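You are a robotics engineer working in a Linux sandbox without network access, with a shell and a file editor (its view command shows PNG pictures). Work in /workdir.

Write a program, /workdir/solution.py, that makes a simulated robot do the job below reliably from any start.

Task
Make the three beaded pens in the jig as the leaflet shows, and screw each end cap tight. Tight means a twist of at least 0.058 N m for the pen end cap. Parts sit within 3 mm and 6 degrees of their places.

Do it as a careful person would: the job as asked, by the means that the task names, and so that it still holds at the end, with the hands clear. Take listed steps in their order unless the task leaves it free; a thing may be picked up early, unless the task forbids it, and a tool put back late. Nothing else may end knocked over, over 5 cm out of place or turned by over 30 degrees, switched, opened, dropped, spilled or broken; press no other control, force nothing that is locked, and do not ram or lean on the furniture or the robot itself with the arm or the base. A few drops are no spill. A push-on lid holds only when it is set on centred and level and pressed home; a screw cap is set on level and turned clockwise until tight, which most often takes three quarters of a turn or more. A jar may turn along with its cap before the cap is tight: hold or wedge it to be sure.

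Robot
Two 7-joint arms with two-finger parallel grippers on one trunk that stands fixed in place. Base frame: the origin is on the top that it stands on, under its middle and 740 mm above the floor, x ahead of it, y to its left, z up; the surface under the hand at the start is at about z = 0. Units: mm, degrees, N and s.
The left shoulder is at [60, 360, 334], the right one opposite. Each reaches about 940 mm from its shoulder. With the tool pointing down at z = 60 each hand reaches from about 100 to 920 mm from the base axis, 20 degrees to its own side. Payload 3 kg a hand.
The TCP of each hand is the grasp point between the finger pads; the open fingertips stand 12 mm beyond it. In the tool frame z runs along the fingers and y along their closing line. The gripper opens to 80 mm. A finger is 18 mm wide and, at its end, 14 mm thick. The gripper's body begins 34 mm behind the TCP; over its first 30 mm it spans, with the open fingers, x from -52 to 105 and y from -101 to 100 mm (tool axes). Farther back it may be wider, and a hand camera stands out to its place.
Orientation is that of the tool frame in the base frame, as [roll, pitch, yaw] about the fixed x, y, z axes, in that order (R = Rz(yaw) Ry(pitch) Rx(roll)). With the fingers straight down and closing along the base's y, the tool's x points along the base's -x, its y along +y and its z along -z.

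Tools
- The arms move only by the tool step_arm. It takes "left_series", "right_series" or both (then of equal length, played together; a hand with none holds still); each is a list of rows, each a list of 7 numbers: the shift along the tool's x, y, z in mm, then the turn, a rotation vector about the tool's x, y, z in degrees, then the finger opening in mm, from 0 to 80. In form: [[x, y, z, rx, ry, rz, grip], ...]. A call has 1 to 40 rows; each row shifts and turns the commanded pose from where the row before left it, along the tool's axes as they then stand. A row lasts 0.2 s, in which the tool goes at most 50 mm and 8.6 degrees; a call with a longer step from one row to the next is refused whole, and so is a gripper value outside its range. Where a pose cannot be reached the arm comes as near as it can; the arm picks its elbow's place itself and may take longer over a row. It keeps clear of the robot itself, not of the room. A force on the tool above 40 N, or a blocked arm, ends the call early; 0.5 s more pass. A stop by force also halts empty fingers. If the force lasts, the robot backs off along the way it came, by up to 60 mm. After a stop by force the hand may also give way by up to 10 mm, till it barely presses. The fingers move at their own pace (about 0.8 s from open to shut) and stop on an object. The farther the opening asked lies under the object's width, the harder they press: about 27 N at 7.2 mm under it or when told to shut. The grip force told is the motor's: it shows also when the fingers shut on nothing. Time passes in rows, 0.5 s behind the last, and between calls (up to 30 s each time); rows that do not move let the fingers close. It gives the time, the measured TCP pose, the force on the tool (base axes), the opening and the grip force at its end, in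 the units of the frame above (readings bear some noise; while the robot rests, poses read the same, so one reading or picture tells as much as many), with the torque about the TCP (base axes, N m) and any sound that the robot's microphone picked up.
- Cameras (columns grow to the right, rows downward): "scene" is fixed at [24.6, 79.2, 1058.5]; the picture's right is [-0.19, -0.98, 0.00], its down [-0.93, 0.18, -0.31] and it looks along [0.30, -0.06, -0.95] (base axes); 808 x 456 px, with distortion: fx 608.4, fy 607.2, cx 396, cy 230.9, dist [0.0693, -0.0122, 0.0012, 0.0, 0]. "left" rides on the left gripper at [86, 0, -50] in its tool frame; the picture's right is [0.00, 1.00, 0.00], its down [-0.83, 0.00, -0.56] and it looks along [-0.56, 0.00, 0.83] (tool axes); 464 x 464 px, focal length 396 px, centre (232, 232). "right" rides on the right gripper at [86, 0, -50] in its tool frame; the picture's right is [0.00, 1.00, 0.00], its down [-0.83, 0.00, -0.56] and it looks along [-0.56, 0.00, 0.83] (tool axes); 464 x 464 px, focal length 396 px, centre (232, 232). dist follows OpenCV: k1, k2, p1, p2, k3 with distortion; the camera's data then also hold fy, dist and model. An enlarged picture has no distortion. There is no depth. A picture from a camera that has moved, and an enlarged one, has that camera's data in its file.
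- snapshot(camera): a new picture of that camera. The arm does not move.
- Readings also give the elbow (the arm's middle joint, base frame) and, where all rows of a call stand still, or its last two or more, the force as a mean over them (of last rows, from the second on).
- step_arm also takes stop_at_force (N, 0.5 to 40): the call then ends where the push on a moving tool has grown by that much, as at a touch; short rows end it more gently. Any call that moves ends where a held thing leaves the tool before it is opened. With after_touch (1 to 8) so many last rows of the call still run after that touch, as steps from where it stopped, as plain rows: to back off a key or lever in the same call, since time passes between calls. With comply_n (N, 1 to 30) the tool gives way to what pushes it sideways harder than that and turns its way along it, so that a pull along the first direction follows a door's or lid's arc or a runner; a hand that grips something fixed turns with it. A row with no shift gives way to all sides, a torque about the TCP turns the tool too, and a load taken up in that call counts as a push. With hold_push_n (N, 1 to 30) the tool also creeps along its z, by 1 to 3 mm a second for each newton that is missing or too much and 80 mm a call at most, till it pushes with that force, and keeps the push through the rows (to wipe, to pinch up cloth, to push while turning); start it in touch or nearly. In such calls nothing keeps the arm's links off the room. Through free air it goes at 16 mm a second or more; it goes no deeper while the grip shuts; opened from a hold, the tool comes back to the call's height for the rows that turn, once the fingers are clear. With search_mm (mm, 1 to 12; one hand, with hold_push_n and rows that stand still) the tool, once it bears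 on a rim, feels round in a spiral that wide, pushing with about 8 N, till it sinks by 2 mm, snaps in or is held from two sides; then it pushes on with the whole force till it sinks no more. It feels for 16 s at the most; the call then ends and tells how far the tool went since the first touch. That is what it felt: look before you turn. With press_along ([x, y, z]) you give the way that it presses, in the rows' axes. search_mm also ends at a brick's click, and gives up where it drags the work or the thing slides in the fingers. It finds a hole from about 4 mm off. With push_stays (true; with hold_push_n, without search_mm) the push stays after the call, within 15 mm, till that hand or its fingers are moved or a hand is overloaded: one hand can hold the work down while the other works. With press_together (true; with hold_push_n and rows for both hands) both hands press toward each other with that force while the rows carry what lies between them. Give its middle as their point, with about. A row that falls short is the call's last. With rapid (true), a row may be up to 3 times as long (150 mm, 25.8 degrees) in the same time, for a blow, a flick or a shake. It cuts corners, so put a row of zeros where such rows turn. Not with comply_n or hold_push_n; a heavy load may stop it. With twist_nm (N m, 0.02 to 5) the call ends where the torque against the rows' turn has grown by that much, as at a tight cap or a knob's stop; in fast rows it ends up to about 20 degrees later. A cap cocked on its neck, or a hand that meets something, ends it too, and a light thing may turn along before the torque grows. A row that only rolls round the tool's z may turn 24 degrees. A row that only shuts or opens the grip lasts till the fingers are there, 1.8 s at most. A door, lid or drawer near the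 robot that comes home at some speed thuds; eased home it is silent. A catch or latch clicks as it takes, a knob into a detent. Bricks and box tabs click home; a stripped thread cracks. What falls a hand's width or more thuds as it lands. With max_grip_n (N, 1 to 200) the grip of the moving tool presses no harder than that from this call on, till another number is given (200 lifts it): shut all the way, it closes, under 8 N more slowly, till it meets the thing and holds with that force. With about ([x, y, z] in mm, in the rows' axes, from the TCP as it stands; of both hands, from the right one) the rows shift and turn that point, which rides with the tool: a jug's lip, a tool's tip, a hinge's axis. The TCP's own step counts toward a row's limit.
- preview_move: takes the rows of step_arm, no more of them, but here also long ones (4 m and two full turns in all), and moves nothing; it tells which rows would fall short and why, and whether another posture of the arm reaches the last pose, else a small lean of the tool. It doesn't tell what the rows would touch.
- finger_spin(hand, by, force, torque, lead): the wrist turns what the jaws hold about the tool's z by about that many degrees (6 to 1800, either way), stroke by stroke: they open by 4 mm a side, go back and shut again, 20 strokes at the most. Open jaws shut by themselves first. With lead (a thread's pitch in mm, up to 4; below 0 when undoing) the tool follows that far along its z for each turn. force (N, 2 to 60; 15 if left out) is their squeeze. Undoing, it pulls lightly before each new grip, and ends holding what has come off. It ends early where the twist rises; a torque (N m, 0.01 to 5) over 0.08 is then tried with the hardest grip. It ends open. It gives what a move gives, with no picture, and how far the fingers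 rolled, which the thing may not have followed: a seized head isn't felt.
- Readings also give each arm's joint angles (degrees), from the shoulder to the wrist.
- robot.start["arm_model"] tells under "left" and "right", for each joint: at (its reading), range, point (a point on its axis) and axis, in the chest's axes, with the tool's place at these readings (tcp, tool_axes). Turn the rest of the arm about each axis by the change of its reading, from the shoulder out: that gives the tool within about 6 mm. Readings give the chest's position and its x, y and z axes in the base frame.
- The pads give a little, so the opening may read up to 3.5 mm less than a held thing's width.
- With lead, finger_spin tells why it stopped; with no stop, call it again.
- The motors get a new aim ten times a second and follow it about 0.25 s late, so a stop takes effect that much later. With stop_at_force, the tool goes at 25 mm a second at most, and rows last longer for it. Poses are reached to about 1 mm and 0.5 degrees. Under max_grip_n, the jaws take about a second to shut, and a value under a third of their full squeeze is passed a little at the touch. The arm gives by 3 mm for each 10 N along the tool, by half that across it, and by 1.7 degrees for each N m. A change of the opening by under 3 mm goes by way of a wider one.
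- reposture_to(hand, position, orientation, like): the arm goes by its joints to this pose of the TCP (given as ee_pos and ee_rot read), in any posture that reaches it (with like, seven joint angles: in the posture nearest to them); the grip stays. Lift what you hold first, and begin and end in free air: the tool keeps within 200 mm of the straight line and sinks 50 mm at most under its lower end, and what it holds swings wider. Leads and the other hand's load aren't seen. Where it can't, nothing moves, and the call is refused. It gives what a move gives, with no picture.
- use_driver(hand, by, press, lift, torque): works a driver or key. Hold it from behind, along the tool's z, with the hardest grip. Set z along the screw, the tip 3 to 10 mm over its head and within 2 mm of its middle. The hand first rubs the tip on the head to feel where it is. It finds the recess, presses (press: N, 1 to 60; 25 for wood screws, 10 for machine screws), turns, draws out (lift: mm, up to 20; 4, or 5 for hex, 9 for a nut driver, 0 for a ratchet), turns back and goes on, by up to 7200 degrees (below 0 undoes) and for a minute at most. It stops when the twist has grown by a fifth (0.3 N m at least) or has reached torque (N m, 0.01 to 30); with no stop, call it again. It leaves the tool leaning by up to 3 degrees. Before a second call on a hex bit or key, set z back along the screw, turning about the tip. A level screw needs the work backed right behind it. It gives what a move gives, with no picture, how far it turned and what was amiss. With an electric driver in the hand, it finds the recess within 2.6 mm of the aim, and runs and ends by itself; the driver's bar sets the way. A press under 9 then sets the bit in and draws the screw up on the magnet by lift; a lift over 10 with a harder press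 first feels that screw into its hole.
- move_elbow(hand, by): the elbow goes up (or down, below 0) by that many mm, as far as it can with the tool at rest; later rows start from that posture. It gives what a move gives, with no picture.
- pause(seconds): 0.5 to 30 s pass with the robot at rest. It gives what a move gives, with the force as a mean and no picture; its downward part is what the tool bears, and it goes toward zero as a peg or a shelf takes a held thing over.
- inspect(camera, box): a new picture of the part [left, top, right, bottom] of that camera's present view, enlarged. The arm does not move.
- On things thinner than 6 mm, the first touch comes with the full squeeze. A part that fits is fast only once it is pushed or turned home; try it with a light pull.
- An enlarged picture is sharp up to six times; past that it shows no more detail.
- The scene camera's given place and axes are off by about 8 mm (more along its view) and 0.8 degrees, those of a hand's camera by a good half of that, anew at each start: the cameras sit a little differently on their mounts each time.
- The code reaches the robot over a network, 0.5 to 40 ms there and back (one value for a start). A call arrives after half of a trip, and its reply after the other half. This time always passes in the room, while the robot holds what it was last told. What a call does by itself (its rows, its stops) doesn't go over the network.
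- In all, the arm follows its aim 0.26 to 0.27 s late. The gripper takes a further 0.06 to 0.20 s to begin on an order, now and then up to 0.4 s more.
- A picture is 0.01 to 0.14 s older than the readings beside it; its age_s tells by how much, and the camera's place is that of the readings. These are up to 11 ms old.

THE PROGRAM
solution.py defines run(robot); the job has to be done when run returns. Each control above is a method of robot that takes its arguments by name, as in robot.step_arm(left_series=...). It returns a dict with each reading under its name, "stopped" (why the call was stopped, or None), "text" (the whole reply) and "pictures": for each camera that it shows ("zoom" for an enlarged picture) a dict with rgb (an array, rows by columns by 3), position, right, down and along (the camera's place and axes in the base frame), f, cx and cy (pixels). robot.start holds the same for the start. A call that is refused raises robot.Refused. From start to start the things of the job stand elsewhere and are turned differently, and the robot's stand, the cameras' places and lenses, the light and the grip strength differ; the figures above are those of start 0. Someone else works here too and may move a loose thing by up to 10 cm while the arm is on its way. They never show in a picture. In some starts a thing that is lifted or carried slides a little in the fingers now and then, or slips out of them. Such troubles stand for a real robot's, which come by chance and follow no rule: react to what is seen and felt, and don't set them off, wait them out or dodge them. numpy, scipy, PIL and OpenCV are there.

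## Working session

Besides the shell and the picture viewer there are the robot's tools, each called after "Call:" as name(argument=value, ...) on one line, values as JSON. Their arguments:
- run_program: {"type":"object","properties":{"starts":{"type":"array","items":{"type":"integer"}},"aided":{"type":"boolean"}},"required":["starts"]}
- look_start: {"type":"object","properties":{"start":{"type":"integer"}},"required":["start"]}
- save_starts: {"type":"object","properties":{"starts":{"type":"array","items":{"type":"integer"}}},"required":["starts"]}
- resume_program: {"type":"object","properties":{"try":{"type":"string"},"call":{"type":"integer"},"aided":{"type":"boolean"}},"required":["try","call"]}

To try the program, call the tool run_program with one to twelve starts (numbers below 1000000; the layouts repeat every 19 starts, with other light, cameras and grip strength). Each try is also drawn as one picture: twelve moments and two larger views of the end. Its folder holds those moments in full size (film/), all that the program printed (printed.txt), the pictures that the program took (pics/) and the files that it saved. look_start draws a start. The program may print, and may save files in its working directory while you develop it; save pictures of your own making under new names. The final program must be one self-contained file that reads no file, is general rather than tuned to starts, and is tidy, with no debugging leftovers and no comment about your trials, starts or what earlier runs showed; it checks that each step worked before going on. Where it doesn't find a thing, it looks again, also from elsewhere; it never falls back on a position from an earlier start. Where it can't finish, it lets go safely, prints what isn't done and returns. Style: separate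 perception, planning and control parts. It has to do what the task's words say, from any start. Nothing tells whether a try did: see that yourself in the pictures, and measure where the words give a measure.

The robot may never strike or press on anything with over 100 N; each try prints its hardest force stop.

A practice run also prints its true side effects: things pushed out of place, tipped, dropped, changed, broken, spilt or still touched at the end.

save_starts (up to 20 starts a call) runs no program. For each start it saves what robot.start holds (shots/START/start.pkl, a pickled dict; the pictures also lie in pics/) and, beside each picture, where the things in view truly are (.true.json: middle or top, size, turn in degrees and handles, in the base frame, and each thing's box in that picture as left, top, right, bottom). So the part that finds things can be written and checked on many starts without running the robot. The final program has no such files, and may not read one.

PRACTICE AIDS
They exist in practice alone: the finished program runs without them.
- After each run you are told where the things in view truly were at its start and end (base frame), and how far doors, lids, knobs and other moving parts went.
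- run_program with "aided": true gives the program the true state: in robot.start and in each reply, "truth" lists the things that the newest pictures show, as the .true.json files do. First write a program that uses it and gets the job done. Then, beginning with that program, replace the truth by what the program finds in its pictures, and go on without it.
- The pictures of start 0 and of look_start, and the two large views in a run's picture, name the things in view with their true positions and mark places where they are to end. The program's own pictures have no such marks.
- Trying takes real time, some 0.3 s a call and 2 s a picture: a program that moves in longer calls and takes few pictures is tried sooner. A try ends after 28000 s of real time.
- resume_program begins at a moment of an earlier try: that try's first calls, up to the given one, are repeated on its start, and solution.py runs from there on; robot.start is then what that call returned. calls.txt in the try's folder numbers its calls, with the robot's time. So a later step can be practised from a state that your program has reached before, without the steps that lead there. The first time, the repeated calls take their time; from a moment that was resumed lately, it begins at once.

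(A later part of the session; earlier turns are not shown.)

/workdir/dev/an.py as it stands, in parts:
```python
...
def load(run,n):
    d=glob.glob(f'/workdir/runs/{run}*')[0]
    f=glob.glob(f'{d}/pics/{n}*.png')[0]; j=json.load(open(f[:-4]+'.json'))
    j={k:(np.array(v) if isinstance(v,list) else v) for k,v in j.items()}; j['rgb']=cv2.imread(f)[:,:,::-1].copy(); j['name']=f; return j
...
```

```bash
cd /workdir; cat src/f_job.py
```

```text
# ======================================================================================
# The job
# ======================================================================================

LEAFLET_STEPS = (       # what each step adds to the pink, the teal and the black pen
    ((BARREL, "pink"), (BARREL, "teal"), (BARREL, "black")),
    ((ROUND, "green"), (ROUND, "orange"), (ROUND, "red")),
    ((DAISY, "white"), (WOODEN, "brown"), (LANTERN, "gold")),
    ((ROUND, "pink"), (ROUND, "blue"), (ROUND, "purple")),
    ((CAP, "chrome"), (CAP, "chrome"), (CAP, "chrome")))
GRIP_N, TOUCH_N = 22.0, 3.0


class Assembly:
    """Takes the parts to their pens, one by one, and checks each step."""

    def __init__(self, cell):
        self.cell, self.scene = cell, cell.scene

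    def make_room(self, wanted):
        """Moves aside the parts that could not be gripped once the pens stand."""
        parts = [part for kind, colour in dict.fromkeys(wanted) for part in self.scene.candidates(kind, colour)
                 if part.sure and kind is not BARREL]
        for part in shut_in(self.scene, [arm.kinematics for arm in self.cell.arms], parts):
            try:
                seen = self.cell.examine(self.cell.arms_for(part.p)[0], part)
                if seen:
                    self.set_down(self.take(seen, None, []).arm)
            except Setback as setback:
                print(f"making room: {setback}")
                self.recover()

    def fit(self, pen, kind, colour):
        """Puts a pen's next part on. Returns whether that worked."""
        failed = []
        for attempt in range(12):
            try:
                if self.fell_on(pen, kind):
                    return True
                part = self.cell.find(kind, colour, pen, attempt // 4)
                if not part:
                    return False
                grasp = self.take(part, pen, failed)
                if grasp.direct:
                    self.mount(grasp.arm, pen)
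                    return True
                self.set_down(grasp.arm)
            except Setback as setback:
                print(f"{colour} {kind.name}: {setback}")
                self.recover()
        return False

    def fell_on(self, pen, kind):
        """Whether a part that was lost over its pen has come to sit on it."""
        lost_at = self.cell.lost_at
        if kind is BARREL or lost_at is None or np.linalg.norm((lost_at - pen.barrel.p)[:2]) > 30:
            return False
        arm = self.cell.arms_for(lost_at)[0]
        self.cell.measure_pen(arm, pen)
        if not self.is_seated(arm, pen, kind, spun([np.eye(3)], np.arange(0.0, kind.period or 1.0, 6.0))):
            return False
        self.cell.lost_at = None
        pen.stack.append(kind)
        return True

    def recover(self):
        """Leaves both hands empty and clear."""
        for arm in self.cell.arms:
            with suppress(Setback):
                if arm.load:
                    arm.rise(max(0.0, 200.0 - arm.p[2]))
                    self.set_down(arm)
            with suppress(Setback):
                if arm.opening == 0:
                    self.cell.lost_at = arm.p
                    arm.release(max(arm.width, arm.gripped_width) + FINGER_PLAY)
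                arm.rise(max(0.0, 200.0 - arm.p[2]))

    def approach(self, part, pen, failed):
        """Brings an open hand over a part, for a grasp that has not failed before. Returns the grasp."""
        options = (option for option in self.cell.grasps(part, pen) if not any(option.pose.near(pose) for pose in failed[-3:]))
        for grasp in distinct(options, 25):
            if self.cell.travel(grasp.arm, grasp.pose.raised(clear_height(part)), grasp.opening, then=[grasp.pose]):
                return grasp
        failed.clear()
        raise Setback("no way to grip it was found")

    def take(self, part, pen, failed):
        """Picks a part up, and notes the grasp if that fails. Returns the grasp."""
        grasp = self.approach(part, pen, failed)
        failed.append(grasp.pose)
        self.pick(grasp, part)
        failed.pop()
        return grasp

    def pick(self, grasp, part):
        arm, clear = grasp.arm, clear_height(part)
        arm.settle(grasp.pose.raised(clear))
        now = measure_again(part, arm.close_view(*part.ends, reach=16.0))
        if now.support < 0.25:
            raise Setback("it is no longer where it was seen")
        pose = grasp.pose.shifted((now.tip - part.tip if part.kind is BARREL else now.p - part.p) * [1, 1, 0])
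        arm.settle(pose.raised(clear))
        arm.reach_down(-clear * UP)
        arm.grip(GRIP_N)
        if not -3.5 < arm.width - grasp.width < 2.5 or arm.width < 1.0:
            arm.release(grasp.opening)
            raise Setback("the fingers did not get it")
        load = grasp.load.carried(pose.p, pose.R).seen_from(arm.p, arm.R)
        for lift in (7.0, clear - 7.0):
            arm.rise(lift, 8.0)
            if arm.burden() > 0.8:
                arm.feel((pose.p[2] - arm.p[2]) * UP, 5.0, 2.0)
                arm.release(grasp.opening)
                raise Setback("it sticks to its board")
        self.scene.parts.remove(part)
        arm.load = arm.gripped = replace(load, p=load.p * [1, 0, 1])
        if self.check_load(arm) > 18 and part.sunk:
            arm.feel(-clear * UP, TOUCH_N, 2.0)
            arm.release(grasp.opening)
            self.scene.parts.append(part)
            raise Setback("it slid in the fingers")

    @staticmethod
    def check_load(arm):
        """Looks at how the part lies in the fingers. Returns how far its ends have moved."""
        before = arm.load
        arm.load = measure_load(arm.gripped, arm.close_view(*before.carried(arm.p, arm.R).ends, reach=16.0))
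        if arm.load.kind is not BARREL and np.linalg.norm(arm.load.p - arm.gripped.p) > 2.5:
            arm.gripped = arm.load
        return np.linalg.norm(arm.load.ends - before.ends, axis=1).max()

    def set_down(self, arm):
        opening = arm.width + FINGER_PLAY
        spot = next((option for option in distinct(set_downs(self.scene, arm.kinematics, arm.load, opening, arm.p), 12)
                     if self.cell.travel(arm, option.pose.raised(20), then=[option.pose])), None)
        if not spot:
            raise Setback("no place to set it down was found")
        arm.feel(-20.5 * UP, TOUCH_N, 2.0)
        self.scene.parts.append(replace(arm.load.carried(arm.p, arm.R), support=0.6))
        arm.release(opening)
        arm.rise(40)

    def mount(self, arm, pen):
        """Puts the held part on its rod, or a barrel in its socket, and lets go."""
        kind, opening = arm.load.kind, arm.width + FINGER_PLAY
        for roll in (0, 20, 20, 20):
            if kind is BARREL:
                arm.gripped = replace(arm.gripped, R=arm.gripped.R @ turn(roll * UP))
                mouth, way = self.cell.measure_mouth(arm, pen), UP
            else:
                self.cell.measure_pen(arm, pen)
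                mouth, way = pen.barrel.tip, pen.barrel.axis
            self.check_load(arm)
            goal = self.hover(arm, pen, mouth, opening)
            if self.enter(arm, goal, mouth, way):
                break
        else:
            raise Setback("it would not go on")
        if kind is CAP and goal.tilt == 0:
            arm.roll_about(arm.load.p, max(-100.0, arm.kinematics.middle_yaw(arm.p) - 140 - arm.aim.yaw))
        placed = arm.load.carried(arm.p, arm.R)
        arm.release(opening)
        arm.rise(max(PLATE_TOP + 2 * BARREL_HALF + 25 - arm.p[2], 20.0), 12.0)
        if kind is BARREL:
            self.cell.measure_pen(arm, pen)
        elif not self.is_seated(arm, pen, kind, spun([placed.R], (-12, -6, 0, 6, 12) if kind.period else (0,))):
            self.cell.lost_at = pen.barrel.p
            raise Setback("it is not seen on its pen")
        pen.stack.append(kind)

    def hover(self, arm, pen, mouth, opening):
        """Brings the held part above the mouth, by more than it may slide on the way. Returns the pose at which to let go."""
        above = 40.0 if arm.load.kind is BARREL else 14.0
        for _ in range(3):
            options = distinct(placings(self.scene, arm.kinematics, arm.load, opening, pen, arm.aim.yaw), 12)
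            goal = next((option.pose for option in options
                         if self.cell.travel(arm, entering(arm.load, option.pose, mouth).raised(above), then=[option.pose])), None)
            if not goal:
                raise Setback("as it is held, it cannot be put on")
            if self.check_load(arm) < 1.5:
                break
        return goal

    def enter(self, arm, goal, mouth, way):
        """Feels the part in, trying round about if it meets the rim. Returns whether it went home."""
        kind, start = arm.load.kind, entering(arm.load, goal, mouth)
        travel = (start.p[2] - goal.p[2]) / way[2]
        for aside in [np.zeros(3), *circle(2.2 if kind is BARREL else 1.2, 0.0, 6)[:-1]]:
            arm.move([start.shifted(aside).raised(3)], row_mm=4.0)
            arm.settle(start.shifted(aside).raised(3), 0.2)
            if arm.feel(-min(10.0, travel + 6) * way, TOUCH_N, 1.0):
                arm.feel(-(max(travel - 7, 0) + (3 if kind in (BARREL, CAP) else 0)) * way, TOUCH_N + 1, 3.0)
            if arm.p[2] < goal.p[2] + (2.2 if kind is CAP else 4.0):
                return True
            arm.move([arm.aim.at_height(start.p[2] + 3)], row_mm=4.0)
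        return False

    def is_seated(self, arm, pen, kind, turns):
        fit = self.cell.measure_seat(arm, pen, kind, None, turns, 12.0)
        return fit and abs(fit.p[2]) < (5.0 if kind is CAP else 3.0)


class Finishing:
    """Works on a pen in its socket: sets its beads square and screws its cap tight."""
    SEAT_NM, PROOF_NM = 0.05, 0.072     # the twists at which a cap has come down, and to which it is then brought
    CAP_HOLD, BARREL_PLAY = BARREL_HALF + 8.5, 9.5

    def __init__(self, cell, pen):
        self.cell, self.pen = cell, pen
        self.arm = min(cell.arms, key=lambda arm: abs(arm.kinematics.radius(pen.barrel.p) - 490) + 100 * (arm.p[2] > 400))
        self.middle_yaw = self.arm.kinematics.middle_yaw(pen.barrel.p)

    def hold(self, rise, yaw, width):
        """Brings the open fingers round the pen, so far above its barrel's middle."""
        arm = self.arm
        if arm.swivelled:
            self.cell.park(arm)
        self.cell.measure_pen(arm, self.pen)
        pose, above = (Pose(self.pen.barrel.p + height * self.pen.barrel.axis, yaw) for height in (rise, self.CAP_HOLD + 25))
        if not self.cell.travel(arm, above, width + 9.0, then=[pose]):
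            raise Setback("the pen cannot be reached")
        arm.settle(above)
        arm.reach_down(pose.p - above.p)
        arm.settle(pose)

    def hold_cap(self, yaw):
        self.hold(self.CAP_HOLD, self.middle_yaw + yaw, 2 * CAP.radius)

    def leave(self):
        self.arm.release(self.arm.width + 9.0 * (self.arm.opening == 0))
        self.arm.rise(self.pen.barrel.p[2] + self.CAP_HOLD + 35 - self.arm.p[2])

    def skew(self):
        """How far the pen's bead that is not round, if it has one, is turned against the jig."""
        for index, kind in enumerate(self.pen.stack):
            turns = spun([np.eye(3)], np.arange(0.0, kind.period or 1.0, 5.0))
            fit = kind.flats and self.cell.measure_seat(self.arm, self.pen, kind, index, turns, 2.0)
            if fit:
                return wrap(bearing(fit.R[:, 0]) - bearing(self.cell.scene.jig.R[:, 0]), kind.period)
        return None

    def true_bead(self):
        """Turns the top bead, which is not round, in line with the jig if it is not."""
        kind = self.pen.stack[-1]
        for _ in range(3):
            skew = self.skew()
            if skew is None or abs(skew) < 6:
                return
            end = self.middle_yaw - skew / 2
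            end += wrap(bearing(self.cell.scene.jig.R[:, 0]) + kind.flats[-1] - 90 - end, kind.period)
            self.hold(self.pen.seat(kind, -1) + 10.5, end + skew, 2 * kind.radius)
            self.arm.grip(10.0)
            self.arm.roll_about(np.zeros(3), -skew)
            self.leave()

    def spin_down(self):
        """Spins the cap a turn at a time, with the fingers kept off the bead below it. Returns whether the twist rose."""
        self.hold_cap(120.0)
        height = self.arm.p[2]
        for _ in range(9):
            if self.arm.spin(300, 20.0, self.SEAT_NM, 0.7):
                return True
            self.arm.settle(self.arm.aim.at_height(height), 0.2)
        return False

    def screw_down(self):
        """Runs the cap down its thread, and backs it off again if it binds too high."""
        seated = self.spin_down()
        self.leave()
        self.cell.measure_pen(self.arm, self.pen)
        fit = self.cell.measure_seat(self.arm, self.pen, CAP, None, [np.eye(3)], 12.0)
        if not fit:
            self.pen.stack.remove(CAP)
            self.cell.lost_at = self.pen.barrel.p
            raise Setback("it is no longer on its pen")
        if seated and fit.p[2] > 1.6:
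            self.hold_cap(-120.0)
            self.arm.spin(-200, 20.0, 0.08, -0.7)
            self.leave()
        if not seated or fit.p[2] > 1.6:
            raise Setback("it does not run down its thread")

    def prove(self):
        """Twists the cap in strokes too short for the barrel to turn over in its socket, till two have met the twist."""
        arm, met = self.arm, 0
        self.hold_cap(70.0)
        for _ in range(7):
            arm.grip(200.0)
            met += arm.wrench(22.0, self.PROOF_NM)
            arm.roll_about(np.zeros(3), 6.0)
            if met == 2:
                return
            arm.release(2 * CAP.radius + 9.0)
        raise Setback("it does not take the twist")

    def centre(self, twist):
        """Turns the gripped pen, brings its cap over the middle of the socket, lets go and looks."""
        arm, barrel = self.arm, self.pen.barrel
        arm.roll_about(np.zeros(3), twist)
        arm.settle(replace(arm.aim, p=barrel.p - (BARREL_HALF - 0.7 * barrel.sunk) * barrel.axis).at_height(arm.p[2]), 0.2)
        self.leave()
        self.cell.measure_pen(arm, self.pen)

    def true_up(self):
        """Turns the gripped pen to the end of its play in the socket and back to the middle, and stands it
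        upright. What its bead is then seen to be askew is shared between bead and barrel."""
        self.arm.wrench(16.0, 0.02)
        self.centre(self.BARREL_PLAY)
        turned = 0.0
        for _ in range(3):
            skew = self.skew()
            twist = 0.0 if skew is None else -(turned + np.clip(skew, -9.0, 9.0)) / 2
            if self.pen.barrel.lean < 0.9 and abs(twist) < 1.8:
                break
            self.hold_cap(wrap(bearing(self.pen.barrel.axis) - 90 - self.middle_yaw, 180.0))
            self.arm.grip(10.0)
            self.centre(twist)
            turned += twist
        if self.pen.barrel.lean > 3.0 or self.pen.barrel.p[2] > PLATE_TOP + BARREL_HALF + 2:
            raise Setback("the pen does not stand straight in its socket")


def straighten(assembly, pen):
    try:
        Finishing(assembly.cell, pen).true_bead()
    except Setback as setback:
        print(f"the {pen.colour} pen's {pen.stack[-1].name}: {setback}")
        assembly.recover()


def tighten(assembly, pen):
    """Finishes a capped pen. Returns whether its cap is tight."""
    tight = False
    for _ in range(4):
        finishing = Finishing(assembly.cell, pen)
        try:
            if CAP not in pen.stack and not assembly.fit(pen, CAP, "chrome"):
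                break
            if not tight:
                finishing.screw_down()
            finishing.prove()
            tight = True
            finishing.true_up()
            break
        except Setback as setback:
            print(f"the {pen.colour} pen's cap: {setback}")
            assembly.recover()
    return tight


def run(robot):
    cell = Cell(robot)
    assembly, undone = Assembly(cell), []
    try:
        cell.survey()
        for arm in cell.arms[::-1]:
            cell.calibrate_near(arm)
        assembly.make_room(sum(LEAFLET_STEPS, ()))
        pens = sorted(cell.scene.pens, key=lambda pen: BARREL.colours.index(pen.colour))
        for count, step in enumerate(LEAFLET_STEPS):
            for pen, (kind, colour) in zip(pens, step):
                if len(pen.stack) < count or not assembly.fit(pen, kind, colour):
                    undone.append(f"the {colour} {kind.name} is not on the {pen.colour} pen")
                elif kind.flats:
                    straighten(assembly, pen)
                elif kind is CAP and not tighten(assembly, pen):
                    undone.append(f"the {pen.colour} pen's cap is not proved tight")
    except Setback as setback:
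        undone.append(f"the pens are not finished, as {setback}")
        assembly.recover()
    for arm in cell.arms:
        with suppress(Setback):
            cell.park(arm)
    print("Not done: " + "; ".join(undone) if undone else "The three pens are made and their caps are tight.")
```

Call:
run_program(starts=[132,133,134,135,136,137,138,139,140,141,142,143], aided=false)

```text
start 132: the program ran to its end; ended at 2018 s after 1448 calls; force stops 0; side effects: none; picture: runs/035_start132/film.png
truly, at the start (base frame, mm): pen beading jig middle [335.0, 60.0, 24.0], turned -90.0 degrees; pink pen barrel middle [380.0, -175.0, 77.0], turned -90.0 degrees; round green bead middle [260.0, 394.0, 20.0], turned -95.0 degrees; daisy bead middle [425.0, 113.0, 11.0], turned -102.0 degrees; round pink bead middle [258.0, 31.0, 7.0], turned 171.0 degrees; teal pen barrel middle [380.0, -235.0, 77.0], turned -90.0 degrees; wooden barrel bead middle [330.0, 239.0, 19.0], turned -105.0 degrees; black pen barrel middle [380.0, -115.0, 77.0], turned -90.0 degrees; round red bead middle [452.0, 393.0, 7.0], turned 54.0 degrees; gold lantern bead middle [187.0, 44.0, 11.0], turned -54.0 degrees; pen end cap middle [150.0, -124.0, 8.0], turned 125.0 degrees; pen end cap middle [173.0, -224.0, 8.0], turned -129.0 degrees; beaded pen leaflet middle [563.0, 48.0, 133.0], turned -87.0 degrees; pen barrel board middle [335.0, -175.0, 19.0], turned -90.0 degrees; bead peg board middle [322.0, 311.0, 13.0], turned -89.0 degrees
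truly, at the end (base frame, mm): pen beading jig middle [335.0, 60.0, 24.0], turned -90.0 degrees; pink pen barrel middle [342.0, 120.0, 81.0], turned -149.0 degrees; daisy bead middle [341.0, 121.0, 118.0], turned 89.0 degrees; teal pen barrel middle [343.0, 60.0, 81.0], turned -30.0 degrees; wooden barrel bead middle [344.0, 59.0, 118.0], turned -41.0 degrees; black pen barrel middle [343.0, 0.0, 81.0], turned -30.0 degrees; round red bead middle [344.0, 1.0, 99.0], turned 2.0 degrees; gold lantern bead middle [343.0, 1.0, 118.0], turned -88.0 degrees; round purple bead middle [343.0, 1.0, 136.0], turned -50.0 degrees; pen end cap middle [341.0, 121.0, 151.0], turned 44.0 degrees; pen end cap middle [344.0, 0.0, 151.0], turned 63.0 degrees; pen end cap middle [344.0, 60.0, 151.0], turned -91.0 degrees
The three pens are made and their caps are tight.

start 133: the program ran to its end; ended at 1812 s after 1351 calls; force stops 0; side effects: none; picture: runs/035_start133/film.png
truly, at the start (base frame, mm): pen beading jig middle [335.0, 10.0, 24.0], turned -90.0 degrees; pink pen barrel middle [380.0, -225.0, 77.0], turned -90.0 degrees; round green bead middle [211.0, 199.0, 7.0], turned 166.0 degrees; daisy bead middle [447.0, 333.0, 11.0], turned -155.0 degrees; round pink bead middle [189.0, 296.0, 7.0], turned -101.0 degrees; teal pen barrel middle [380.0, -285.0, 77.0], turned -90.0 degrees; round orange bead middle [220.0, 130.0, 7.0], turned 119.0 degrees; wooden barrel bead middle [195.0, -9.0, 11.0], turned 16.0 degrees; round blue bead middle [344.0, 284.0, 15.0], turned -63.0 degrees; black pen barrel middle [380.0, -165.0, 77.0], turned -90.0 degrees; round red bead middle [390.0, 422.0, 7.0], turned 56.0 degrees; round purple bead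 middle [416.0, 111.0, 7.0], turned -123.0 degrees; pen end cap middle [260.0, 2.0, 8.0], turned -157.0 degrees; pen end cap middle [205.0, -112.0, 8.0], turned 154.0 degrees; pen end cap middle [460.0, -444.0, 8.0], turned 122.0 degrees; beaded pen leaflet middle [571.0, -14.0, 133.0], turned -89.0 degrees
truly, at the end (base frame, mm): pen beading jig middle [365.0, -12.0, 24.0], turned -91.0 degrees; pink pen barrel middle [374.0, 48.0, 81.0], turned -151.0 degrees; daisy bead middle [374.0, 47.0, 118.0], turned 88.0 degrees; teal pen barrel middle [373.0, -11.0, 81.0], turned 29.0 degrees; wooden barrel bead middle [373.0, -12.0, 118.0], turned 80.0 degrees; round blue bead middle [373.0, -12.0, 136.0], turned -121.0 degrees; black pen barrel middle [371.0, -72.0, 81.0], turned -155.0 degrees; round red bead middle [371.0, -73.0, 99.0], turned -81.0 degrees; gold lantern bead middle [371.0, -73.0, 118.0], turned -87.0 degrees; round purple bead middle [371.0, -73.0, 136.0], turned -66.0 degrees; pen end cap middle [371.0, -72.0, 151.0], turned -112.0 degrees; pen end cap middle [373.0, -11.0, 151.0], turned -159.0 degrees; pen end cap middle [374.0, 47.0, 151.0], turned 165.0 degrees
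red round bead: it slipped out of the fingers
The three pens are made and their caps are tight.

start 134: the program ran to its end; ended at 1711 s after 1194 calls; force stops 0; side effects: none; picture: runs/035_start134/film.png
truly, at the start (base frame, mm): pen beading jig middle [322.0, 52.0, 24.0], turned -94.0 degrees; pink pen barrel middle [380.0, -175.0, 77.0], turned -90.0 degrees; round green bead middle [233.0, 278.0, 15.0], turned -24.0 degrees; daisy bead middle [342.0, 268.0, 19.0], turned 6.0 degrees; round pink bead middle [419.0, 71.0, 7.0], turned 136.0 degrees; teal pen barrel middle [380.0, -235.0, 77.0], turned -90.0 degrees; round orange bead middle [219.0, 175.0, 7.0], turned -146.0 degrees; wooden barrel bead middle [414.0, 4.0, 11.0], turned 91.0 degrees; round blue bead middle [258.0, 431.0, 15.0], turned -22.0 degrees; black pen barrel middle [380.0, -115.0, 77.0], turned -90.0 degrees; round red bead middle [354.0, 454.0, 15.0], turned -2.0 degrees; gold lantern bead middle [391.0, 382.0, 19.0], turned -154.0 degrees; round purple bead middle [307.0, 176.0, 7.0], turned -88.0 degrees; pen end cap middle [242.0, -81.0, 16.0], turned -104.0 degrees; pen end cap middle [371.0, -272.0, 16.0], turned 158.0 degrees; pen end cap middle [302.0, -326.0, 8.0], turned -132.0 degrees
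truly, at the end (base frame, mm): pen beading jig middle [322.0, 52.0, 24.0], turned -94.0 degrees; pink pen barrel middle [335.0, 111.0, 81.0], turned 26.0 degrees; round green bead middle [335.0, 112.0, 99.0], turned -86.0 degrees; daisy bead middle [335.0, 111.0, 118.0], turned -95.0 degrees; round pink bead middle [335.0, 111.0, 136.0], turned -148.0 degrees; teal pen barrel middle [330.0, 52.0, 81.0], turned 26.0 degrees; round orange bead middle [330.0, 51.0, 99.0], turned 153.0 degrees; wooden barrel bead middle [330.0, 52.0, 118.0], turned 158.0 degrees; round blue bead middle [330.0, 51.0, 136.0], turned -78.0 degrees; black pen barrel middle [327.0, -8.0, 81.0], turned -34.0 degrees; round red bead middle [327.0, -9.0, 99.0], turned -64.0 degrees; gold lantern bead middle [328.0, -8.0, 118.0], turned 129.0 degrees; round purple bead middle [328.0, -8.0, 136.0], turned -27.0 degrees; pen end cap middle [335.0, 111.0, 151.0], turned -62.0 degrees; pen end cap middle [330.0, 52.0, 151.0], turned -161.0 degrees; pen end cap middle [327.0, -8.0, 151.0], turned -93.0 degrees
The three pens are made and their caps are tight.

start 135: the program ran to its end; ended at 1885 s after 1342 calls; force stops 0; side effects: none; picture: runs/035_start135/film.png
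truly, at the start (base frame, mm): pen beading jig middle [239.0, -44.0, 24.0], turned 103.0 degrees; pink pen barrel middle [380.0, -275.0, 77.0], turned -90.0 degrees; round green bead middle [292.0, 343.0, 7.0], turned 24.0 degrees; daisy bead middle [198.0, 188.0, 11.0], turned -161.0 degrees; round pink bead middle [339.0, -41.0, 7.0], turned -174.0 degrees; teal pen barrel middle [380.0, -335.0, 77.0], turned -90.0 degrees; round orange bead middle [196.0, 289.0, 7.0], turned -39.0 degrees; wooden barrel bead middle [209.0, 134.0, 11.0], turned 65.0 degrees; round blue bead middle [424.0, -6.0, 7.0], turned -27.0 degrees; black pen barrel middle [380.0, -215.0, 77.0], turned -90.0 degrees; round red bead middle [239.0, 377.0, 7.0], turned -77.0 degrees; gold lantern bead middle [180.0, 242.0, 11.0], turned -114.0 degrees; round purple bead middle [373.0, 251.0, 15.0], turned 62.0 degrees; pen end cap middle [396.0, -81.0, 8.0], turned -123.0 degrees; pen end cap middle [304.0, -253.0, 16.0], turned 103.0 degrees; pen end cap middle [534.0, -363.0, 8.0], turned 38.0 degrees
truly, at the end (base frame, mm): pen beading jig middle [239.0, -44.0, 24.0], turned 103.0 degrees; pink pen barrel middle [246.0, -104.0, 81.0], turned -17.0 degrees; round green bead middle [247.0, -105.0, 99.0], turned 83.0 degrees; daisy bead middle [247.0, -104.0, 118.0], turned 102.0 degrees; round pink bead middle [247.0, -104.0, 136.0], turned -118.0 degrees; teal pen barrel middle [230.0, -46.0, 81.0], turned 43.0 degrees; round orange bead middle [229.0, -46.0, 99.0], turned -94.0 degrees; wooden barrel bead middle [229.0, -47.0, 118.0], turned 8.0 degrees; round blue bead middle [228.0, -47.0, 136.0], turned 37.0 degrees; black pen barrel middle [217.0, 13.0, 81.0], turned 46.0 degrees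; round red bead middle [218.0, 12.0, 99.0], turned -119.0 degrees; gold lantern bead middle [217.0, 13.0, 118.0], turned -171.0 degrees; round purple bead middle [217.0, 13.0, 136.0], turned 3.0 degrees; pen end cap middle [229.0, -46.0, 151.0], turned -77.0 degrees; pen end cap middle [217.0, 13.0, 151.0], turned 122.0 degrees; pen end cap middle [246.0, -104.0, 151.0], turned 78.0 degrees
The three pens are made and their caps are tight.

start 136: the program ran to its end; ended at 1852 s after 1300 calls; force stops 0; side effects: none; picture: runs/035_start136/film.png
truly, at the start (base frame, mm): pen beading jig middle [327.0, -45.0, 24.0], turned -86.0 degrees; pink pen barrel middle [330.0, -275.0, 77.0], turned -90.0 degrees; round green bead middle [425.0, 302.0, 7.0], turned -62.0 degrees; daisy bead middle [334.0, 246.0, 19.0], turned -99.0 degrees; round pink bead middle [408.0, 247.0, 7.0], turned -139.0 degrees; teal pen barrel middle [330.0, -335.0, 77.0], turned -90.0 degrees; round orange bead middle [255.0, 20.0, 7.0], turned 11.0 degrees; wooden barrel bead middle [212.0, -122.0, 11.0], turned -165.0 degrees; round blue bead middle [301.0, 174.0, 15.0], turned 177.0 degrees; black pen barrel middle [330.0, -215.0, 77.0], turned -90.0 degrees; round red bead middle [376.0, 152.0, 15.0], turned 110.0 degrees; gold lantern bead middle [145.0, 142.0, 11.0], turned 116.0 degrees; round purple bead middle [133.0, -5.0, 7.0], turned -152.0 degrees; pen end cap middle [229.0, -156.0, 8.0], turned -103.0 degrees; pen end cap middle [103.0, -226.0, 8.0], turned 12.0 degrees; pen end cap middle [271.0, -428.0, 8.0], turned -98.0 degrees
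truly, at the end (base frame, mm): pen beading jig middle [327.0, -45.0, 24.0], turned -86.0 degrees; pink pen barrel middle [330.0, 16.0, 81.0], turned -25.0 degrees; round green bead middle [331.0, 16.0, 99.0], turned -123.0 degrees; daisy bead middle [330.0, 16.0, 118.0], turned -87.0 degrees; round pink bead middle [330.0, 17.0, 136.0], turned 157.0 degrees; teal pen barrel middle [335.0, -45.0, 81.0], turned -146.0 degrees; round orange bead middle [334.0, -46.0, 99.0], turned 64.0 degrees; wooden barrel bead middle [335.0, -44.0, 118.0], turned -109.0 degrees; round blue bead middle [335.0, -45.0, 136.0], turned 114.0 degrees; black pen barrel middle [339.0, -104.0, 81.0], turned -146.0 degrees; round red bead middle [339.0, -104.0, 99.0], turned 177.0 degrees; gold lantern bead middle [340.0, -104.0, 118.0], turned 48.0 degrees; round purple bead middle [339.0, -105.0, 136.0], turned 147.0 degrees; pen end cap middle [330.0, 16.0, 151.0], turned -62.0 degrees; pen end cap middle [339.0, -104.0, 151.0], turned -52.0 degrees; pen end cap middle [335.0, -45.0, 151.0], turned -171.0 degrees
The three pens are made and their caps are tight.

start 137: the program ran to its end; ended at 2033 s after 1443 calls; force stops 0; side effects: none; picture: runs/035_start137/film.png
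truly, at the start (base frame, mm): pen beading jig middle [279.0, 71.0, 24.0], turned 93.0 degrees; pink pen barrel middle [380.0, -175.0, 77.0], turned -90.0 degrees; round green bead middle [392.0, 273.0, 15.0], turned -45.0 degrees; daisy bead middle [204.0, 165.0, 11.0], turned 27.0 degrees; round pink bead middle [361.0, 482.0, 7.0], turned -42.0 degrees; teal pen barrel middle [380.0, -235.0, 77.0], turned -90.0 degrees; round orange bead middle [483.0, 337.0, 8.0], turned -171.0 degrees; wooden barrel bead middle [203.0, 71.0, 11.0], turned -53.0 degrees; round blue bead middle [304.0, 497.0, 7.0], turned -73.0 degrees; black pen barrel middle [380.0, -115.0, 77.0], turned -90.0 degrees; round red bead middle [261.0, 382.0, 16.0], turned -115.0 degrees; gold lantern bead middle [339.0, 345.0, 19.0], turned 107.0 degrees; round purple bead middle [216.0, 273.0, 8.0], turned 72.0 degrees; pen end cap middle [181.0, -43.0, 8.0], turned 48.0 degrees; pen end cap middle [276.0, -114.0, 16.0], turned 87.0 degrees; pen end cap middle [387.0, -296.0, 8.0], turned 38.0 degrees
truly, at the end (base frame, mm): pen beading jig middle [279.0, 71.0, 24.0], turned 93.0 degrees; pink pen barrel middle [275.0, 11.0, 81.0], turned -25.0 degrees; round green bead middle [275.0, 11.0, 99.0], turned -103.0 degrees; daisy bead middle [276.0, 11.0, 118.0], turned -88.0 degrees; round pink bead middle [276.0, 12.0, 136.0], turned -106.0 degrees; teal pen barrel middle [271.0, 70.0, 81.0], turned -147.0 degrees; round orange bead middle [271.0, 71.0, 99.0], turned 139.0 degrees; wooden barrel bead middle [272.0, 70.0, 118.0], turned -28.0 degrees; round blue bead middle [272.0, 70.0, 136.0], turned -132.0 degrees; black pen barrel middle [268.0, 131.0, 81.0], turned 36.0 degrees; round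 red bead middle [268.0, 131.0, 99.0], turned 112.0 degrees; gold lantern bead middle [267.0, 132.0, 118.0], turned 46.0 degrees; round purple bead middle [268.0, 132.0, 136.0], turned -101.0 degrees; pen end cap middle [275.0, 11.0, 151.0], turned 90.0 degrees; pen end cap middle [271.0, 70.0, 151.0], turned 123.0 degrees; pen end cap middle [268.0, 131.0, 151.0], turned 80.0 degrees
brown wooden bead: it is no longer where it was seen
The three pens are made and their caps are tight.

start 138: the program ran to its end; ended at 1721 s after 1199 calls; force stops 0; side effects: none; picture: runs/035_start138/film.png
truly, at the start (base frame, mm): pen beading jig middle [335.0, 10.0, 24.0], turned -90.0 degrees; pink pen barrel middle [380.0, -225.0, 77.0], turned -90.0 degrees; round green bead middle [248.0, -27.0, 7.0], turned 118.0 degrees; daisy bead middle [238.0, 286.0, 19.0], turned -65.0 degrees; round pink bead middle [182.0, -54.0, 7.0], turned -166.0 degrees; teal pen barrel middle [380.0, -285.0, 77.0], turned -90.0 degrees; round orange bead middle [206.0, 38.0, 7.0], turned 170.0 degrees; wooden barrel bead middle [214.0, 209.0, 11.0], turned -97.0 degrees; round blue bead middle [413.0, 91.0, 7.0], turned 40.0 degrees; black pen barrel middle [380.0, -165.0, 77.0], turned -90.0 degrees; round red bead middle [266.0, 194.0, 15.0], turned 92.0 degrees; gold lantern bead middle [312.0, 185.0, 19.0], turned 146.0 degrees; round purple bead middle [195.0, 116.0, 7.0], turned -87.0 degrees; pen end cap middle [255.0, 10.0, 8.0], turned 58.0 degrees; pen end cap middle [353.0, -365.0, 8.0], turned 111.0 degrees; pen end cap middle [491.0, -317.0, 8.0], turned -68.0 degrees
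truly, at the end (base frame, mm): pen beading jig middle [335.0, 10.0, 24.0], turned -90.0 degrees; pink pen barrel middle [344.0, 69.0, 81.0], turned -150.0 degrees; round green bead middle [344.0, 68.0, 99.0], turned 47.0 degrees; daisy bead middle [344.0, 69.0, 118.0], turned -89.0 degrees; round pink bead middle [344.0, 69.0, 136.0], turned -106.0 degrees; teal pen barrel middle [343.0, 10.0, 81.0], turned 23.0 degrees; round orange bead middle [343.0, 11.0, 99.0], turned 105.0 degrees; wooden barrel bead middle [343.0, 11.0, 118.0], turned -165.0 degrees; round blue bead middle [344.0, 11.0, 136.0], turned -28.0 degrees; black pen barrel middle [343.0, -51.0, 81.0], turned 30.0 degrees; round red bead middle [344.0, -51.0, 99.0], turned 20.0 degrees; gold lantern bead middle [343.0, -52.0, 118.0], turned 87.0 degrees; round purple bead middle [344.0, -52.0, 136.0], turned -135.0 degrees; pen end cap middle [343.0, 10.0, 151.0], turned 86.0 degrees; pen end cap middle [344.0, -52.0, 151.0], turned 140.0 degrees; pen end cap middle [344.0, 69.0, 151.0], turned -24.0 degrees
The three pens are made and their caps are tight.

start 139: the program ran to its end; ended at 1816 s after 1315 calls; force stops 0; side effects: none; picture: runs/035_start139/film.png
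truly, at the start (base frame, mm): pen beading jig middle [335.0, -40.0, 24.0], turned -90.0 degrees; pink pen barrel middle [380.0, -275.0, 77.0], turned -90.0 degrees; round green bead middle [477.0, 289.0, 7.0], turned -118.0 degrees; daisy bead middle [224.0, 118.0, 19.0], turned -169.0 degrees; round pink bead middle [407.0, -74.0, 7.0], turned 145.0 degrees; teal pen barrel middle [380.0, -335.0, 77.0], turned -90.0 degrees; round orange bead middle [401.0, 226.0, 15.0], turned -115.0 degrees; wooden barrel bead middle [303.0, 238.0, 19.0], turned -29.0 degrees; round blue bead middle [403.0, 11.0, 7.0], turned -125.0 degrees; black pen barrel middle [380.0, -215.0, 77.0], turned -90.0 degrees; round red bead middle [223.0, 310.0, 15.0], turned -69.0 degrees; gold lantern bead middle [306.0, 369.0, 11.0], turned 83.0 degrees; round purple bead middle [237.0, -8.0, 7.0], turned 86.0 degrees; pen end cap middle [332.0, -238.0, 16.0], turned 143.0 degrees; pen end cap middle [202.0, -314.0, 8.0], turned 88.0 degrees; pen end cap middle [456.0, -402.0, 8.0], turned -7.0 degrees
truly, at the end (base frame, mm): pen beading jig middle [335.0, -40.0, 24.0], turned -90.0 degrees; pink pen barrel middle [343.0, 20.0, 81.0], turned -146.0 degrees; round green bead middle [343.0, 19.0, 99.0], turned -180.0 degrees; daisy bead middle [342.0, 19.0, 118.0], turned 87.0 degrees; round pink bead middle [343.0, 19.0, 136.0], turned -158.0 degrees; teal pen barrel middle [343.0, -40.0, 81.0], turned 30.0 degrees; round orange bead middle [343.0, -40.0, 99.0], turned -161.0 degrees; wooden barrel bead middle [343.0, -40.0, 118.0], turned -89.0 degrees; round blue bead middle [342.0, -40.0, 136.0], turned -68.0 degrees; black pen barrel middle [343.0, -99.0, 81.0], turned -30.0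 degrees; round red bead middle [343.0, -99.0, 99.0], turned -132.0 degrees; gold lantern bead middle [342.0, -99.0, 118.0], turned 131.0 degrees; round purple bead middle [342.0, -99.0, 136.0], turned 142.0 degrees; pen end cap middle [342.0, -99.0, 151.0], turned 177.0 degrees; pen end cap middle [343.0, -40.0, 151.0], turned 130.0 degrees; pen end cap middle [343.0, 19.0, 151.0], turned 35.0 degrees
chrome end cap: it is no longer where it was seen
The three pens are made and their caps are tight.

start 140: the program ran to its end; ended at 2081 s after 1455 calls; force stops 0; side effects: none; picture: runs/035_start140/film.png
truly, at the start (base frame, mm): pen beading jig middle [285.0, -90.0, 24.0], turned -90.0 degrees; pink pen barrel middle [330.0, -325.0, 77.0], turned -90.0 degrees; round green bead middle [151.0, 196.0, 7.0], turned -54.0 degrees; daisy bead middle [310.0, 343.0, 11.0], turned 122.0 degrees; round pink bead middle [200.0, -150.0, 7.0], turned -52.0 degrees; teal pen barrel middle [330.0, -385.0, 77.0], turned -90.0 degrees; round orange bead middle [372.0, -31.0, 7.0], turned -7.0 degrees; wooden barrel bead middle [148.0, -26.0, 11.0], turned -167.0 degrees; round blue bead middle [204.0, 316.0, 7.0], turned 46.0 degrees; black pen barrel middle [330.0, -265.0, 77.0], turned -90.0 degrees; round red bead middle [164.0, 91.0, 7.0], turned -12.0 degrees; gold lantern bead middle [325.0, 97.0, 19.0], turned -67.0 degrees; round purple bead middle [426.0, 180.0, 7.0], turned 66.0 degrees; pen end cap middle [128.0, -168.0, 8.0], turned -104.0 degrees; pen end cap middle [193.0, -294.0, 16.0], turned 171.0 degrees; pen end cap middle [502.0, -370.0, 8.0], turned -58.0 degrees
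truly, at the end (base frame, mm): pen beading jig middle [285.0, -90.0, 24.0], turned -90.0 degrees; pink pen barrel middle [293.0, -31.0, 81.0], turned -149.0 degrees; round green bead middle [293.0, -30.0, 99.0], turned -113.0 degrees; daisy bead middle [293.0, -31.0, 118.0], turned 90.0 degrees; round pink bead middle [293.0, -31.0, 136.0], turned 8.0 degrees; teal pen barrel middle [293.0, -89.0, 81.0], turned 31.0 degrees; round orange bead middle [293.0, -88.0, 99.0], turned -110.0 degrees; wooden barrel bead middle [293.0, -88.0, 118.0], turned 141.0 degrees; round blue bead middle [293.0, -88.0, 136.0], turned -9.0 degrees; black pen barrel middle [293.0, -150.0, 81.0], turned -152.0 degrees; round red bead middle [293.0, -151.0, 99.0], turned -68.0 degrees; gold lantern bead middle [293.0, -151.0, 118.0], turned 2.0 degrees; round purple bead middle [293.0, -150.0, 136.0], turned 31.0 degrees; pen end cap middle [293.0, -151.0, 151.0], turned 165.0 degrees; pen end cap middle [293.0, -31.0, 151.0], turned -151.0 degrees; pen end cap middle [293.0, -89.0, 151.0], turned -10.0 degrees
blue round bead: it is no longer where it was seen
purple round bead: it slipped out of the fingers
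chrome end cap: it is not seen on its pen
The three pens are made and their caps are tight.

start 141: the program ran to its end; ended at 1892 s after 1269 calls; force stops 0; side effects: none; picture: runs/035_start141/film.png
truly, at the start (base frame, mm): pen beading jig middle [281.0, -36.0, 24.0], turned 98.0 degrees; pink pen barrel middle [380.0, -275.0, 77.0], turned -90.0 degrees; round green bead middle [296.0, 101.0, 15.0], turned 18.0 degrees; daisy bead middle [247.0, 69.0, 11.0], turned -83.0 degrees; round pink bead middle [378.0, -61.0, 7.0], turned -71.0 degrees; teal pen barrel middle [380.0, -335.0, 77.0], turned -90.0 degrees; round orange bead middle [220.0, 170.0, 7.0], turned -130.0 degrees; wooden barrel bead middle [219.0, 329.0, 11.0], turned -3.0 degrees; round blue bead middle [397.0, 379.0, 8.0], turned 7.0 degrees; black pen barrel middle [380.0, -215.0, 77.0], turned -90.0 degrees; round red bead middle [199.0, 46.0, 7.0], turned -155.0 degrees; gold lantern bead middle [329.0, 395.0, 11.0], turned 2.0 degrees; round purple bead middle [191.0, -31.0, 7.0], turned -22.0 degrees; pen end cap middle [362.0, -120.0, 8.0], turned -72.0 degrees; pen end cap middle [191.0, -281.0, 8.0], turned -152.0 degrees; pen end cap middle [324.0, -351.0, 16.0], turned 16.0 degrees
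truly, at the end (base frame, mm): pen beading jig middle [281.0, -36.0, 24.0], turned 98.0 degrees; pink pen barrel middle [281.0, -97.0, 81.0], turned -22.0 degrees; round green bead middle [282.0, -97.0, 99.0], turned -40.0 degrees; daisy bead middle [281.0, -97.0, 118.0], turned -83.0 degrees; round pink bead middle [281.0, -97.0, 136.0], turned -12.0 degrees; teal pen barrel middle [273.0, -37.0, 81.0], turned 38.0 degrees; round orange bead middle [273.0, -37.0, 99.0], turned 169.0 degrees; wooden barrel bead middle [274.0, -37.0, 118.0], turned -67.0 degrees; round blue bead middle [274.0, -37.0, 136.0], turned 141.0 degrees; black pen barrel middle [265.0, 22.0, 81.0], turned 38.0 degrees; round red bead middle [266.0, 22.0, 99.0], turned -98.0 degrees; gold lantern bead middle [266.0, 23.0, 118.0], turned -86.0 degrees; round purple bead middle [264.0, 23.0, 136.0], turned 33.0 degrees; pen end cap middle [281.0, -97.0, 151.0], turned -121.0 degrees; pen end cap middle [265.0, 22.0, 151.0], turned -116.0 degrees; pen end cap middle [273.0, -37.0, 151.0], turned 57.0 degrees
The three pens are made and their caps are tight.

start 142: the program ran to its end; ended at 1851 s after 1300 calls; force stops 0; side effects: none; picture: runs/035_start142/film.png
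truly, at the start (base frame, mm): pen beading jig middle [224.0, -1.0, 24.0], turned 152.0 degrees; pink pen barrel middle [380.0, -275.0, 77.0], turned -90.0 degrees; round green bead middle [474.0, 299.0, 7.0], turned -79.0 degrees; daisy bead middle [318.0, 168.0, 13.0], turned -45.0 degrees; round pink bead middle [401.0, 86.0, 7.0], turned -81.0 degrees; teal pen barrel middle [380.0, -335.0, 77.0], turned -90.0 degrees; round orange bead middle [259.0, 148.0, 15.0], turned 120.0 degrees; wooden barrel bead middle [218.0, 135.0, 11.0], turned 149.0 degrees; round blue bead middle [482.0, 237.0, 8.0], turned 134.0 degrees; black pen barrel middle [380.0, -215.0, 77.0], turned -90.0 degrees; round red bead middle [358.0, -12.0, 7.0], turned -38.0 degrees; gold lantern bead middle [329.0, 368.0, 10.0], turned 12.0 degrees; round purple bead middle [425.0, 153.0, 15.0], turned -176.0 degrees; pen end cap middle [337.0, -117.0, 8.0], turned -21.0 degrees; pen end cap middle [325.0, -305.0, 16.0], turned -99.0 degrees; pen end cap middle [184.0, -233.0, 8.0], turned 57.0 degrees
truly, at the end (base frame, mm): pen beading jig middle [224.0, -1.0, 24.0], turned 152.0 degrees; pink pen barrel middle [273.0, -36.0, 81.0], turned 32.0 degrees; round green bead middle [273.0, -35.0, 99.0], turned -145.0 degrees; daisy bead middle [274.0, -35.0, 118.0], turned 151.0 degrees; round pink bead middle [273.0, -35.0, 136.0], turned -142.0 degrees; teal pen barrel middle [220.0, -8.0, 81.0], turned 31.0 degrees; wooden barrel bead middle [220.0, -8.0, 118.0], turned 81.0 degrees; round blue bead middle [220.0, -8.0, 136.0], turned 78.0 degrees; black pen barrel middle [168.0, 21.0, 81.0], turned 32.0 degrees; round red bead middle [167.0, 20.0, 99.0], turned 20.0 degrees; gold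 lantern bead middle [167.0, 20.0, 118.0], turned -32.0 degrees; round purple bead middle [168.0, 21.0, 136.0], turned 62.0 degrees; pen end cap middle [273.0, -36.0, 151.0], turned -69.0 degrees; pen end cap middle [220.0, -8.0, 151.0], turned -61.0 degrees; pen end cap middle [168.0, 21.0, 151.0], turned 24.0 degrees
The three pens are made and their caps are tight.

start 143: the program ran to its end; ended at 2251 s after 1512 calls; force stops 0; side effects: none; picture: runs/035_start143/film.png
truly, at the start (base frame, mm): pen beading jig middle [239.0, -139.0, 24.0], turned 139.0 degrees; pink pen barrel middle [330.0, -375.0, 77.0], turned -90.0 degrees; round green bead middle [381.0, -13.0, 8.0], turned -168.0 degrees; daisy bead middle [260.0, 135.0, 19.0], turned 96.0 degrees; round pink bead middle [308.0, 166.0, 15.0], turned 6.0 degrees; teal pen barrel middle [330.0, -435.0, 77.0], turned -90.0 degrees; wooden barrel bead middle [312.0, 199.0, 19.0], turned -103.0 degrees; round blue bead middle [150.0, 256.0, 7.0], turned -115.0 degrees; black pen barrel middle [330.0, -315.0, 77.0], turned -90.0 degrees; round red bead middle [364.0, 151.0, 15.0], turned 112.0 degrees; gold lantern bead middle [150.0, 61.0, 10.0], turned -75.0 degrees; round purple bead middle [375.0, -187.0, 7.0], turned 84.0 degrees; pen end cap middle [371.0, -54.0, 8.0], turned 68.0 degrees; pen end cap middle [379.0, -496.0, 7.0], turned 58.0 degrees; beaded pen leaflet middle [507.0, -165.0, 133.0], turned -89.0 degrees; pen barrel board middle [285.0, -375.0, 19.0], turned -90.0 degrees
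truly, at the end (base frame, mm): pen beading jig middle [239.0, -139.0, 24.0], turned 139.0 degrees; pink pen barrel middle [279.0, -184.0, 81.0], turned -161.0 degrees; round pink bead middle [279.0, -185.0, 136.0], turned -51.0 degrees; teal pen barrel middle [234.0, -145.0, 81.0], turned -41.0 degrees; round orange bead middle [234.0, -145.0, 99.0], turned -59.0 degrees; wooden barrel bead middle [234.0, -144.0, 118.0], turned -45.0 degrees; round blue bead middle [234.0, -144.0, 136.0], turned -78.0 degrees; black pen barrel middle [188.0, -106.0, 81.0], turned -161.0 degrees; round red bead middle [189.0, -106.0, 99.0], turned 51.0 degrees; gold lantern bead middle [188.0, -106.0, 118.0], turned -87.0 degrees; round purple bead middle [187.0, -106.0, 136.0], turned -96.0 degrees; pen end cap middle [279.0, -185.0, 151.0], turned -7.0 degrees; pen end cap middle [188.0, -106.0, 151.0], turned -48.0 degrees; pen end cap middle [234.0, -145.0, 151.0], turned -157.0 degrees
red round bead: it is no longer where it was seen
The three pens are made and their caps are tight.
```

View /workdir/runs/035_start132/film.png

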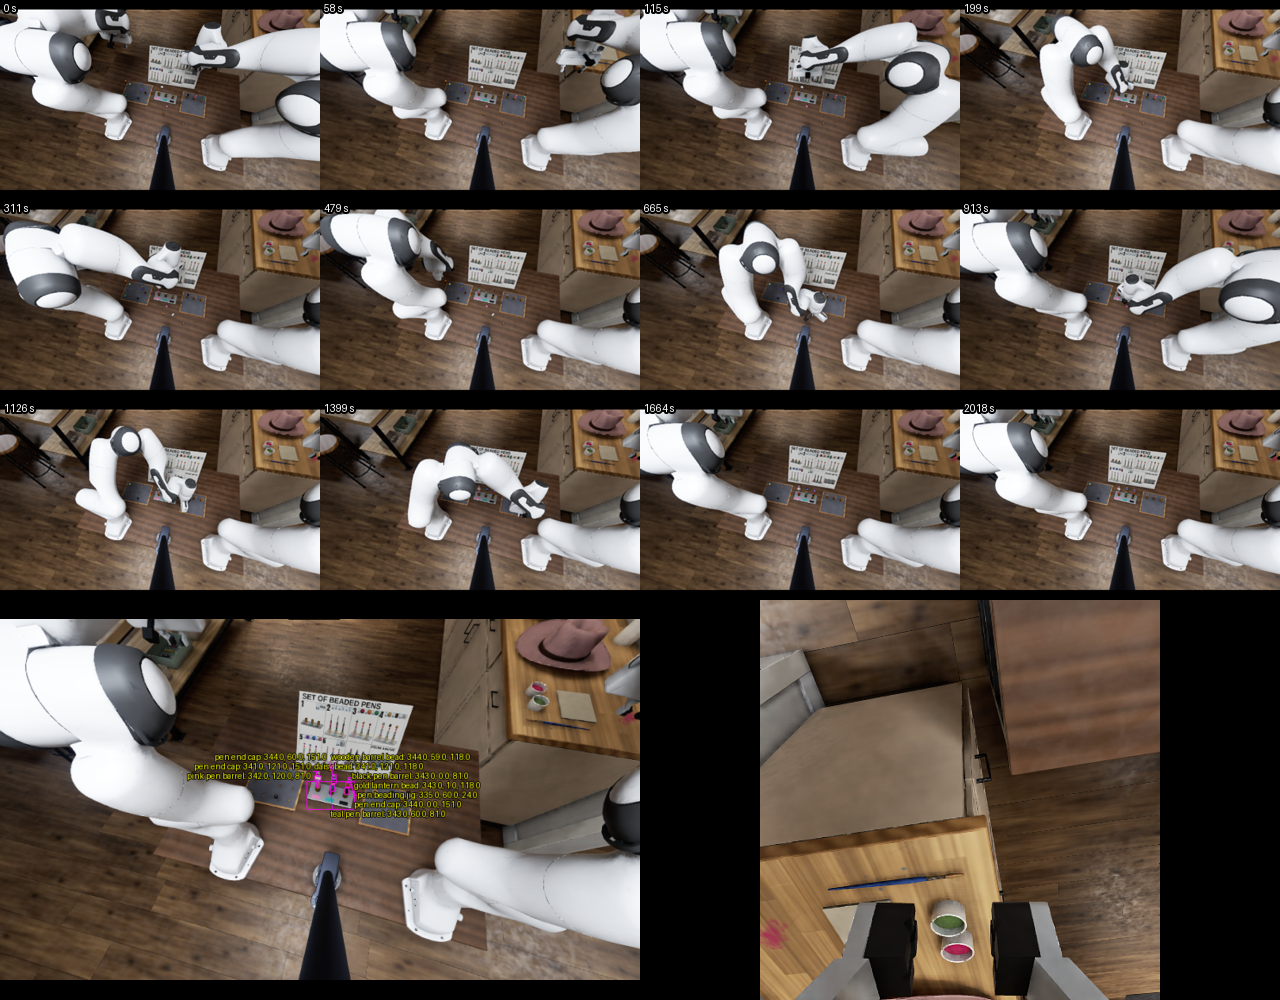

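```bash
cd /workdir; ls runs/035_start132 runs/035_start132/film; ls runs/035_start132/pics | wc -l; ls runs/035_start132/pics | tail; df -h /workdir | tail -1
```

```text
runs/035_start132:
calls.txt
film
film.png
pics
printed.txt
solution.py

runs/035_start132/film:
00_0s.png
01_58s.png
02_115s.png
03_199s.png
04_311s.png
05_479s.png
06_665s.png
07_913s.png
08_1126s.png
09_1399s.png
10_1664s.png
11_2018s.png
624
977_zoom.json
977_zoom.png
980_zoom.json
980_zoom.png
983_zoom.json
983_zoom.png
984_zoom.json
984_zoom.png
988_zoom.json
988_zoom.png
/dev/vda        252G  3.7G   78G   5% /
```

```bash
cd /workdir; ls runs/035_start132/pics | sed 's/^[0-9]*_//' | sort | uniq -c; tail -25 runs/035_start132/calls.txt | cut -c1-160; python3 - <<'E'
import json,glob
f=sorted(glob.glob('/workdir/runs/035_start132/pics/*.json'),key=lambda s:int(s.split('/')[-1].split('_')[0]))[-1]
print(f, json.load(open(f)))
E
```

```text
     12 left.json
     12 left.png
      9 right.json
      9 right.png
      1 scene.json
      1 scene.png
    290 zoom.json
    290 zoom.png
1424 1989.3 s step_arm
1425 1990.0 s step_arm
1426 1991.4 s step_arm
1427 1992.4 s step_arm
1428 1993.3 s step_arm
1429 1994.3 s step_arm
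1430 1995.2 s step_arm
1431 1996.2 s step_arm
1432 1997.1 s step_arm
1433 1998.2 s step_arm
1434 1999.8 s step_arm
1435 1999.9 s preview_move
1436 2001.0 s step_arm
1437 2001.1 s inspect
1438 2001.2 s preview_move
1439 2004.1 s step_arm
1440 2004.2 s inspect
1441 2004.5 s preview_move
1442 2006.9 s step_arm
1443 2006.9 s inspect
1444 2007.0 s preview_move
1445 2010.0 s step_arm
1446 2010.0 s inspect
1447 2010.1 s preview_move
1448 2017.7 s step_arm
/workdir/runs/035_start132/pics/1510_zoom.json {'position': [456.0, -50.9, 204.3], 'right': [-0.4127, -0.9109, 0.0028], 'down': [-0.5313, 0.2432, 0.8115], 'along': [-0.7398, 0.3334, -0.5843], 'f': 1292.7, 'cx': 254.9, 'cy': 222.2, 'age_s': 0.017}
```

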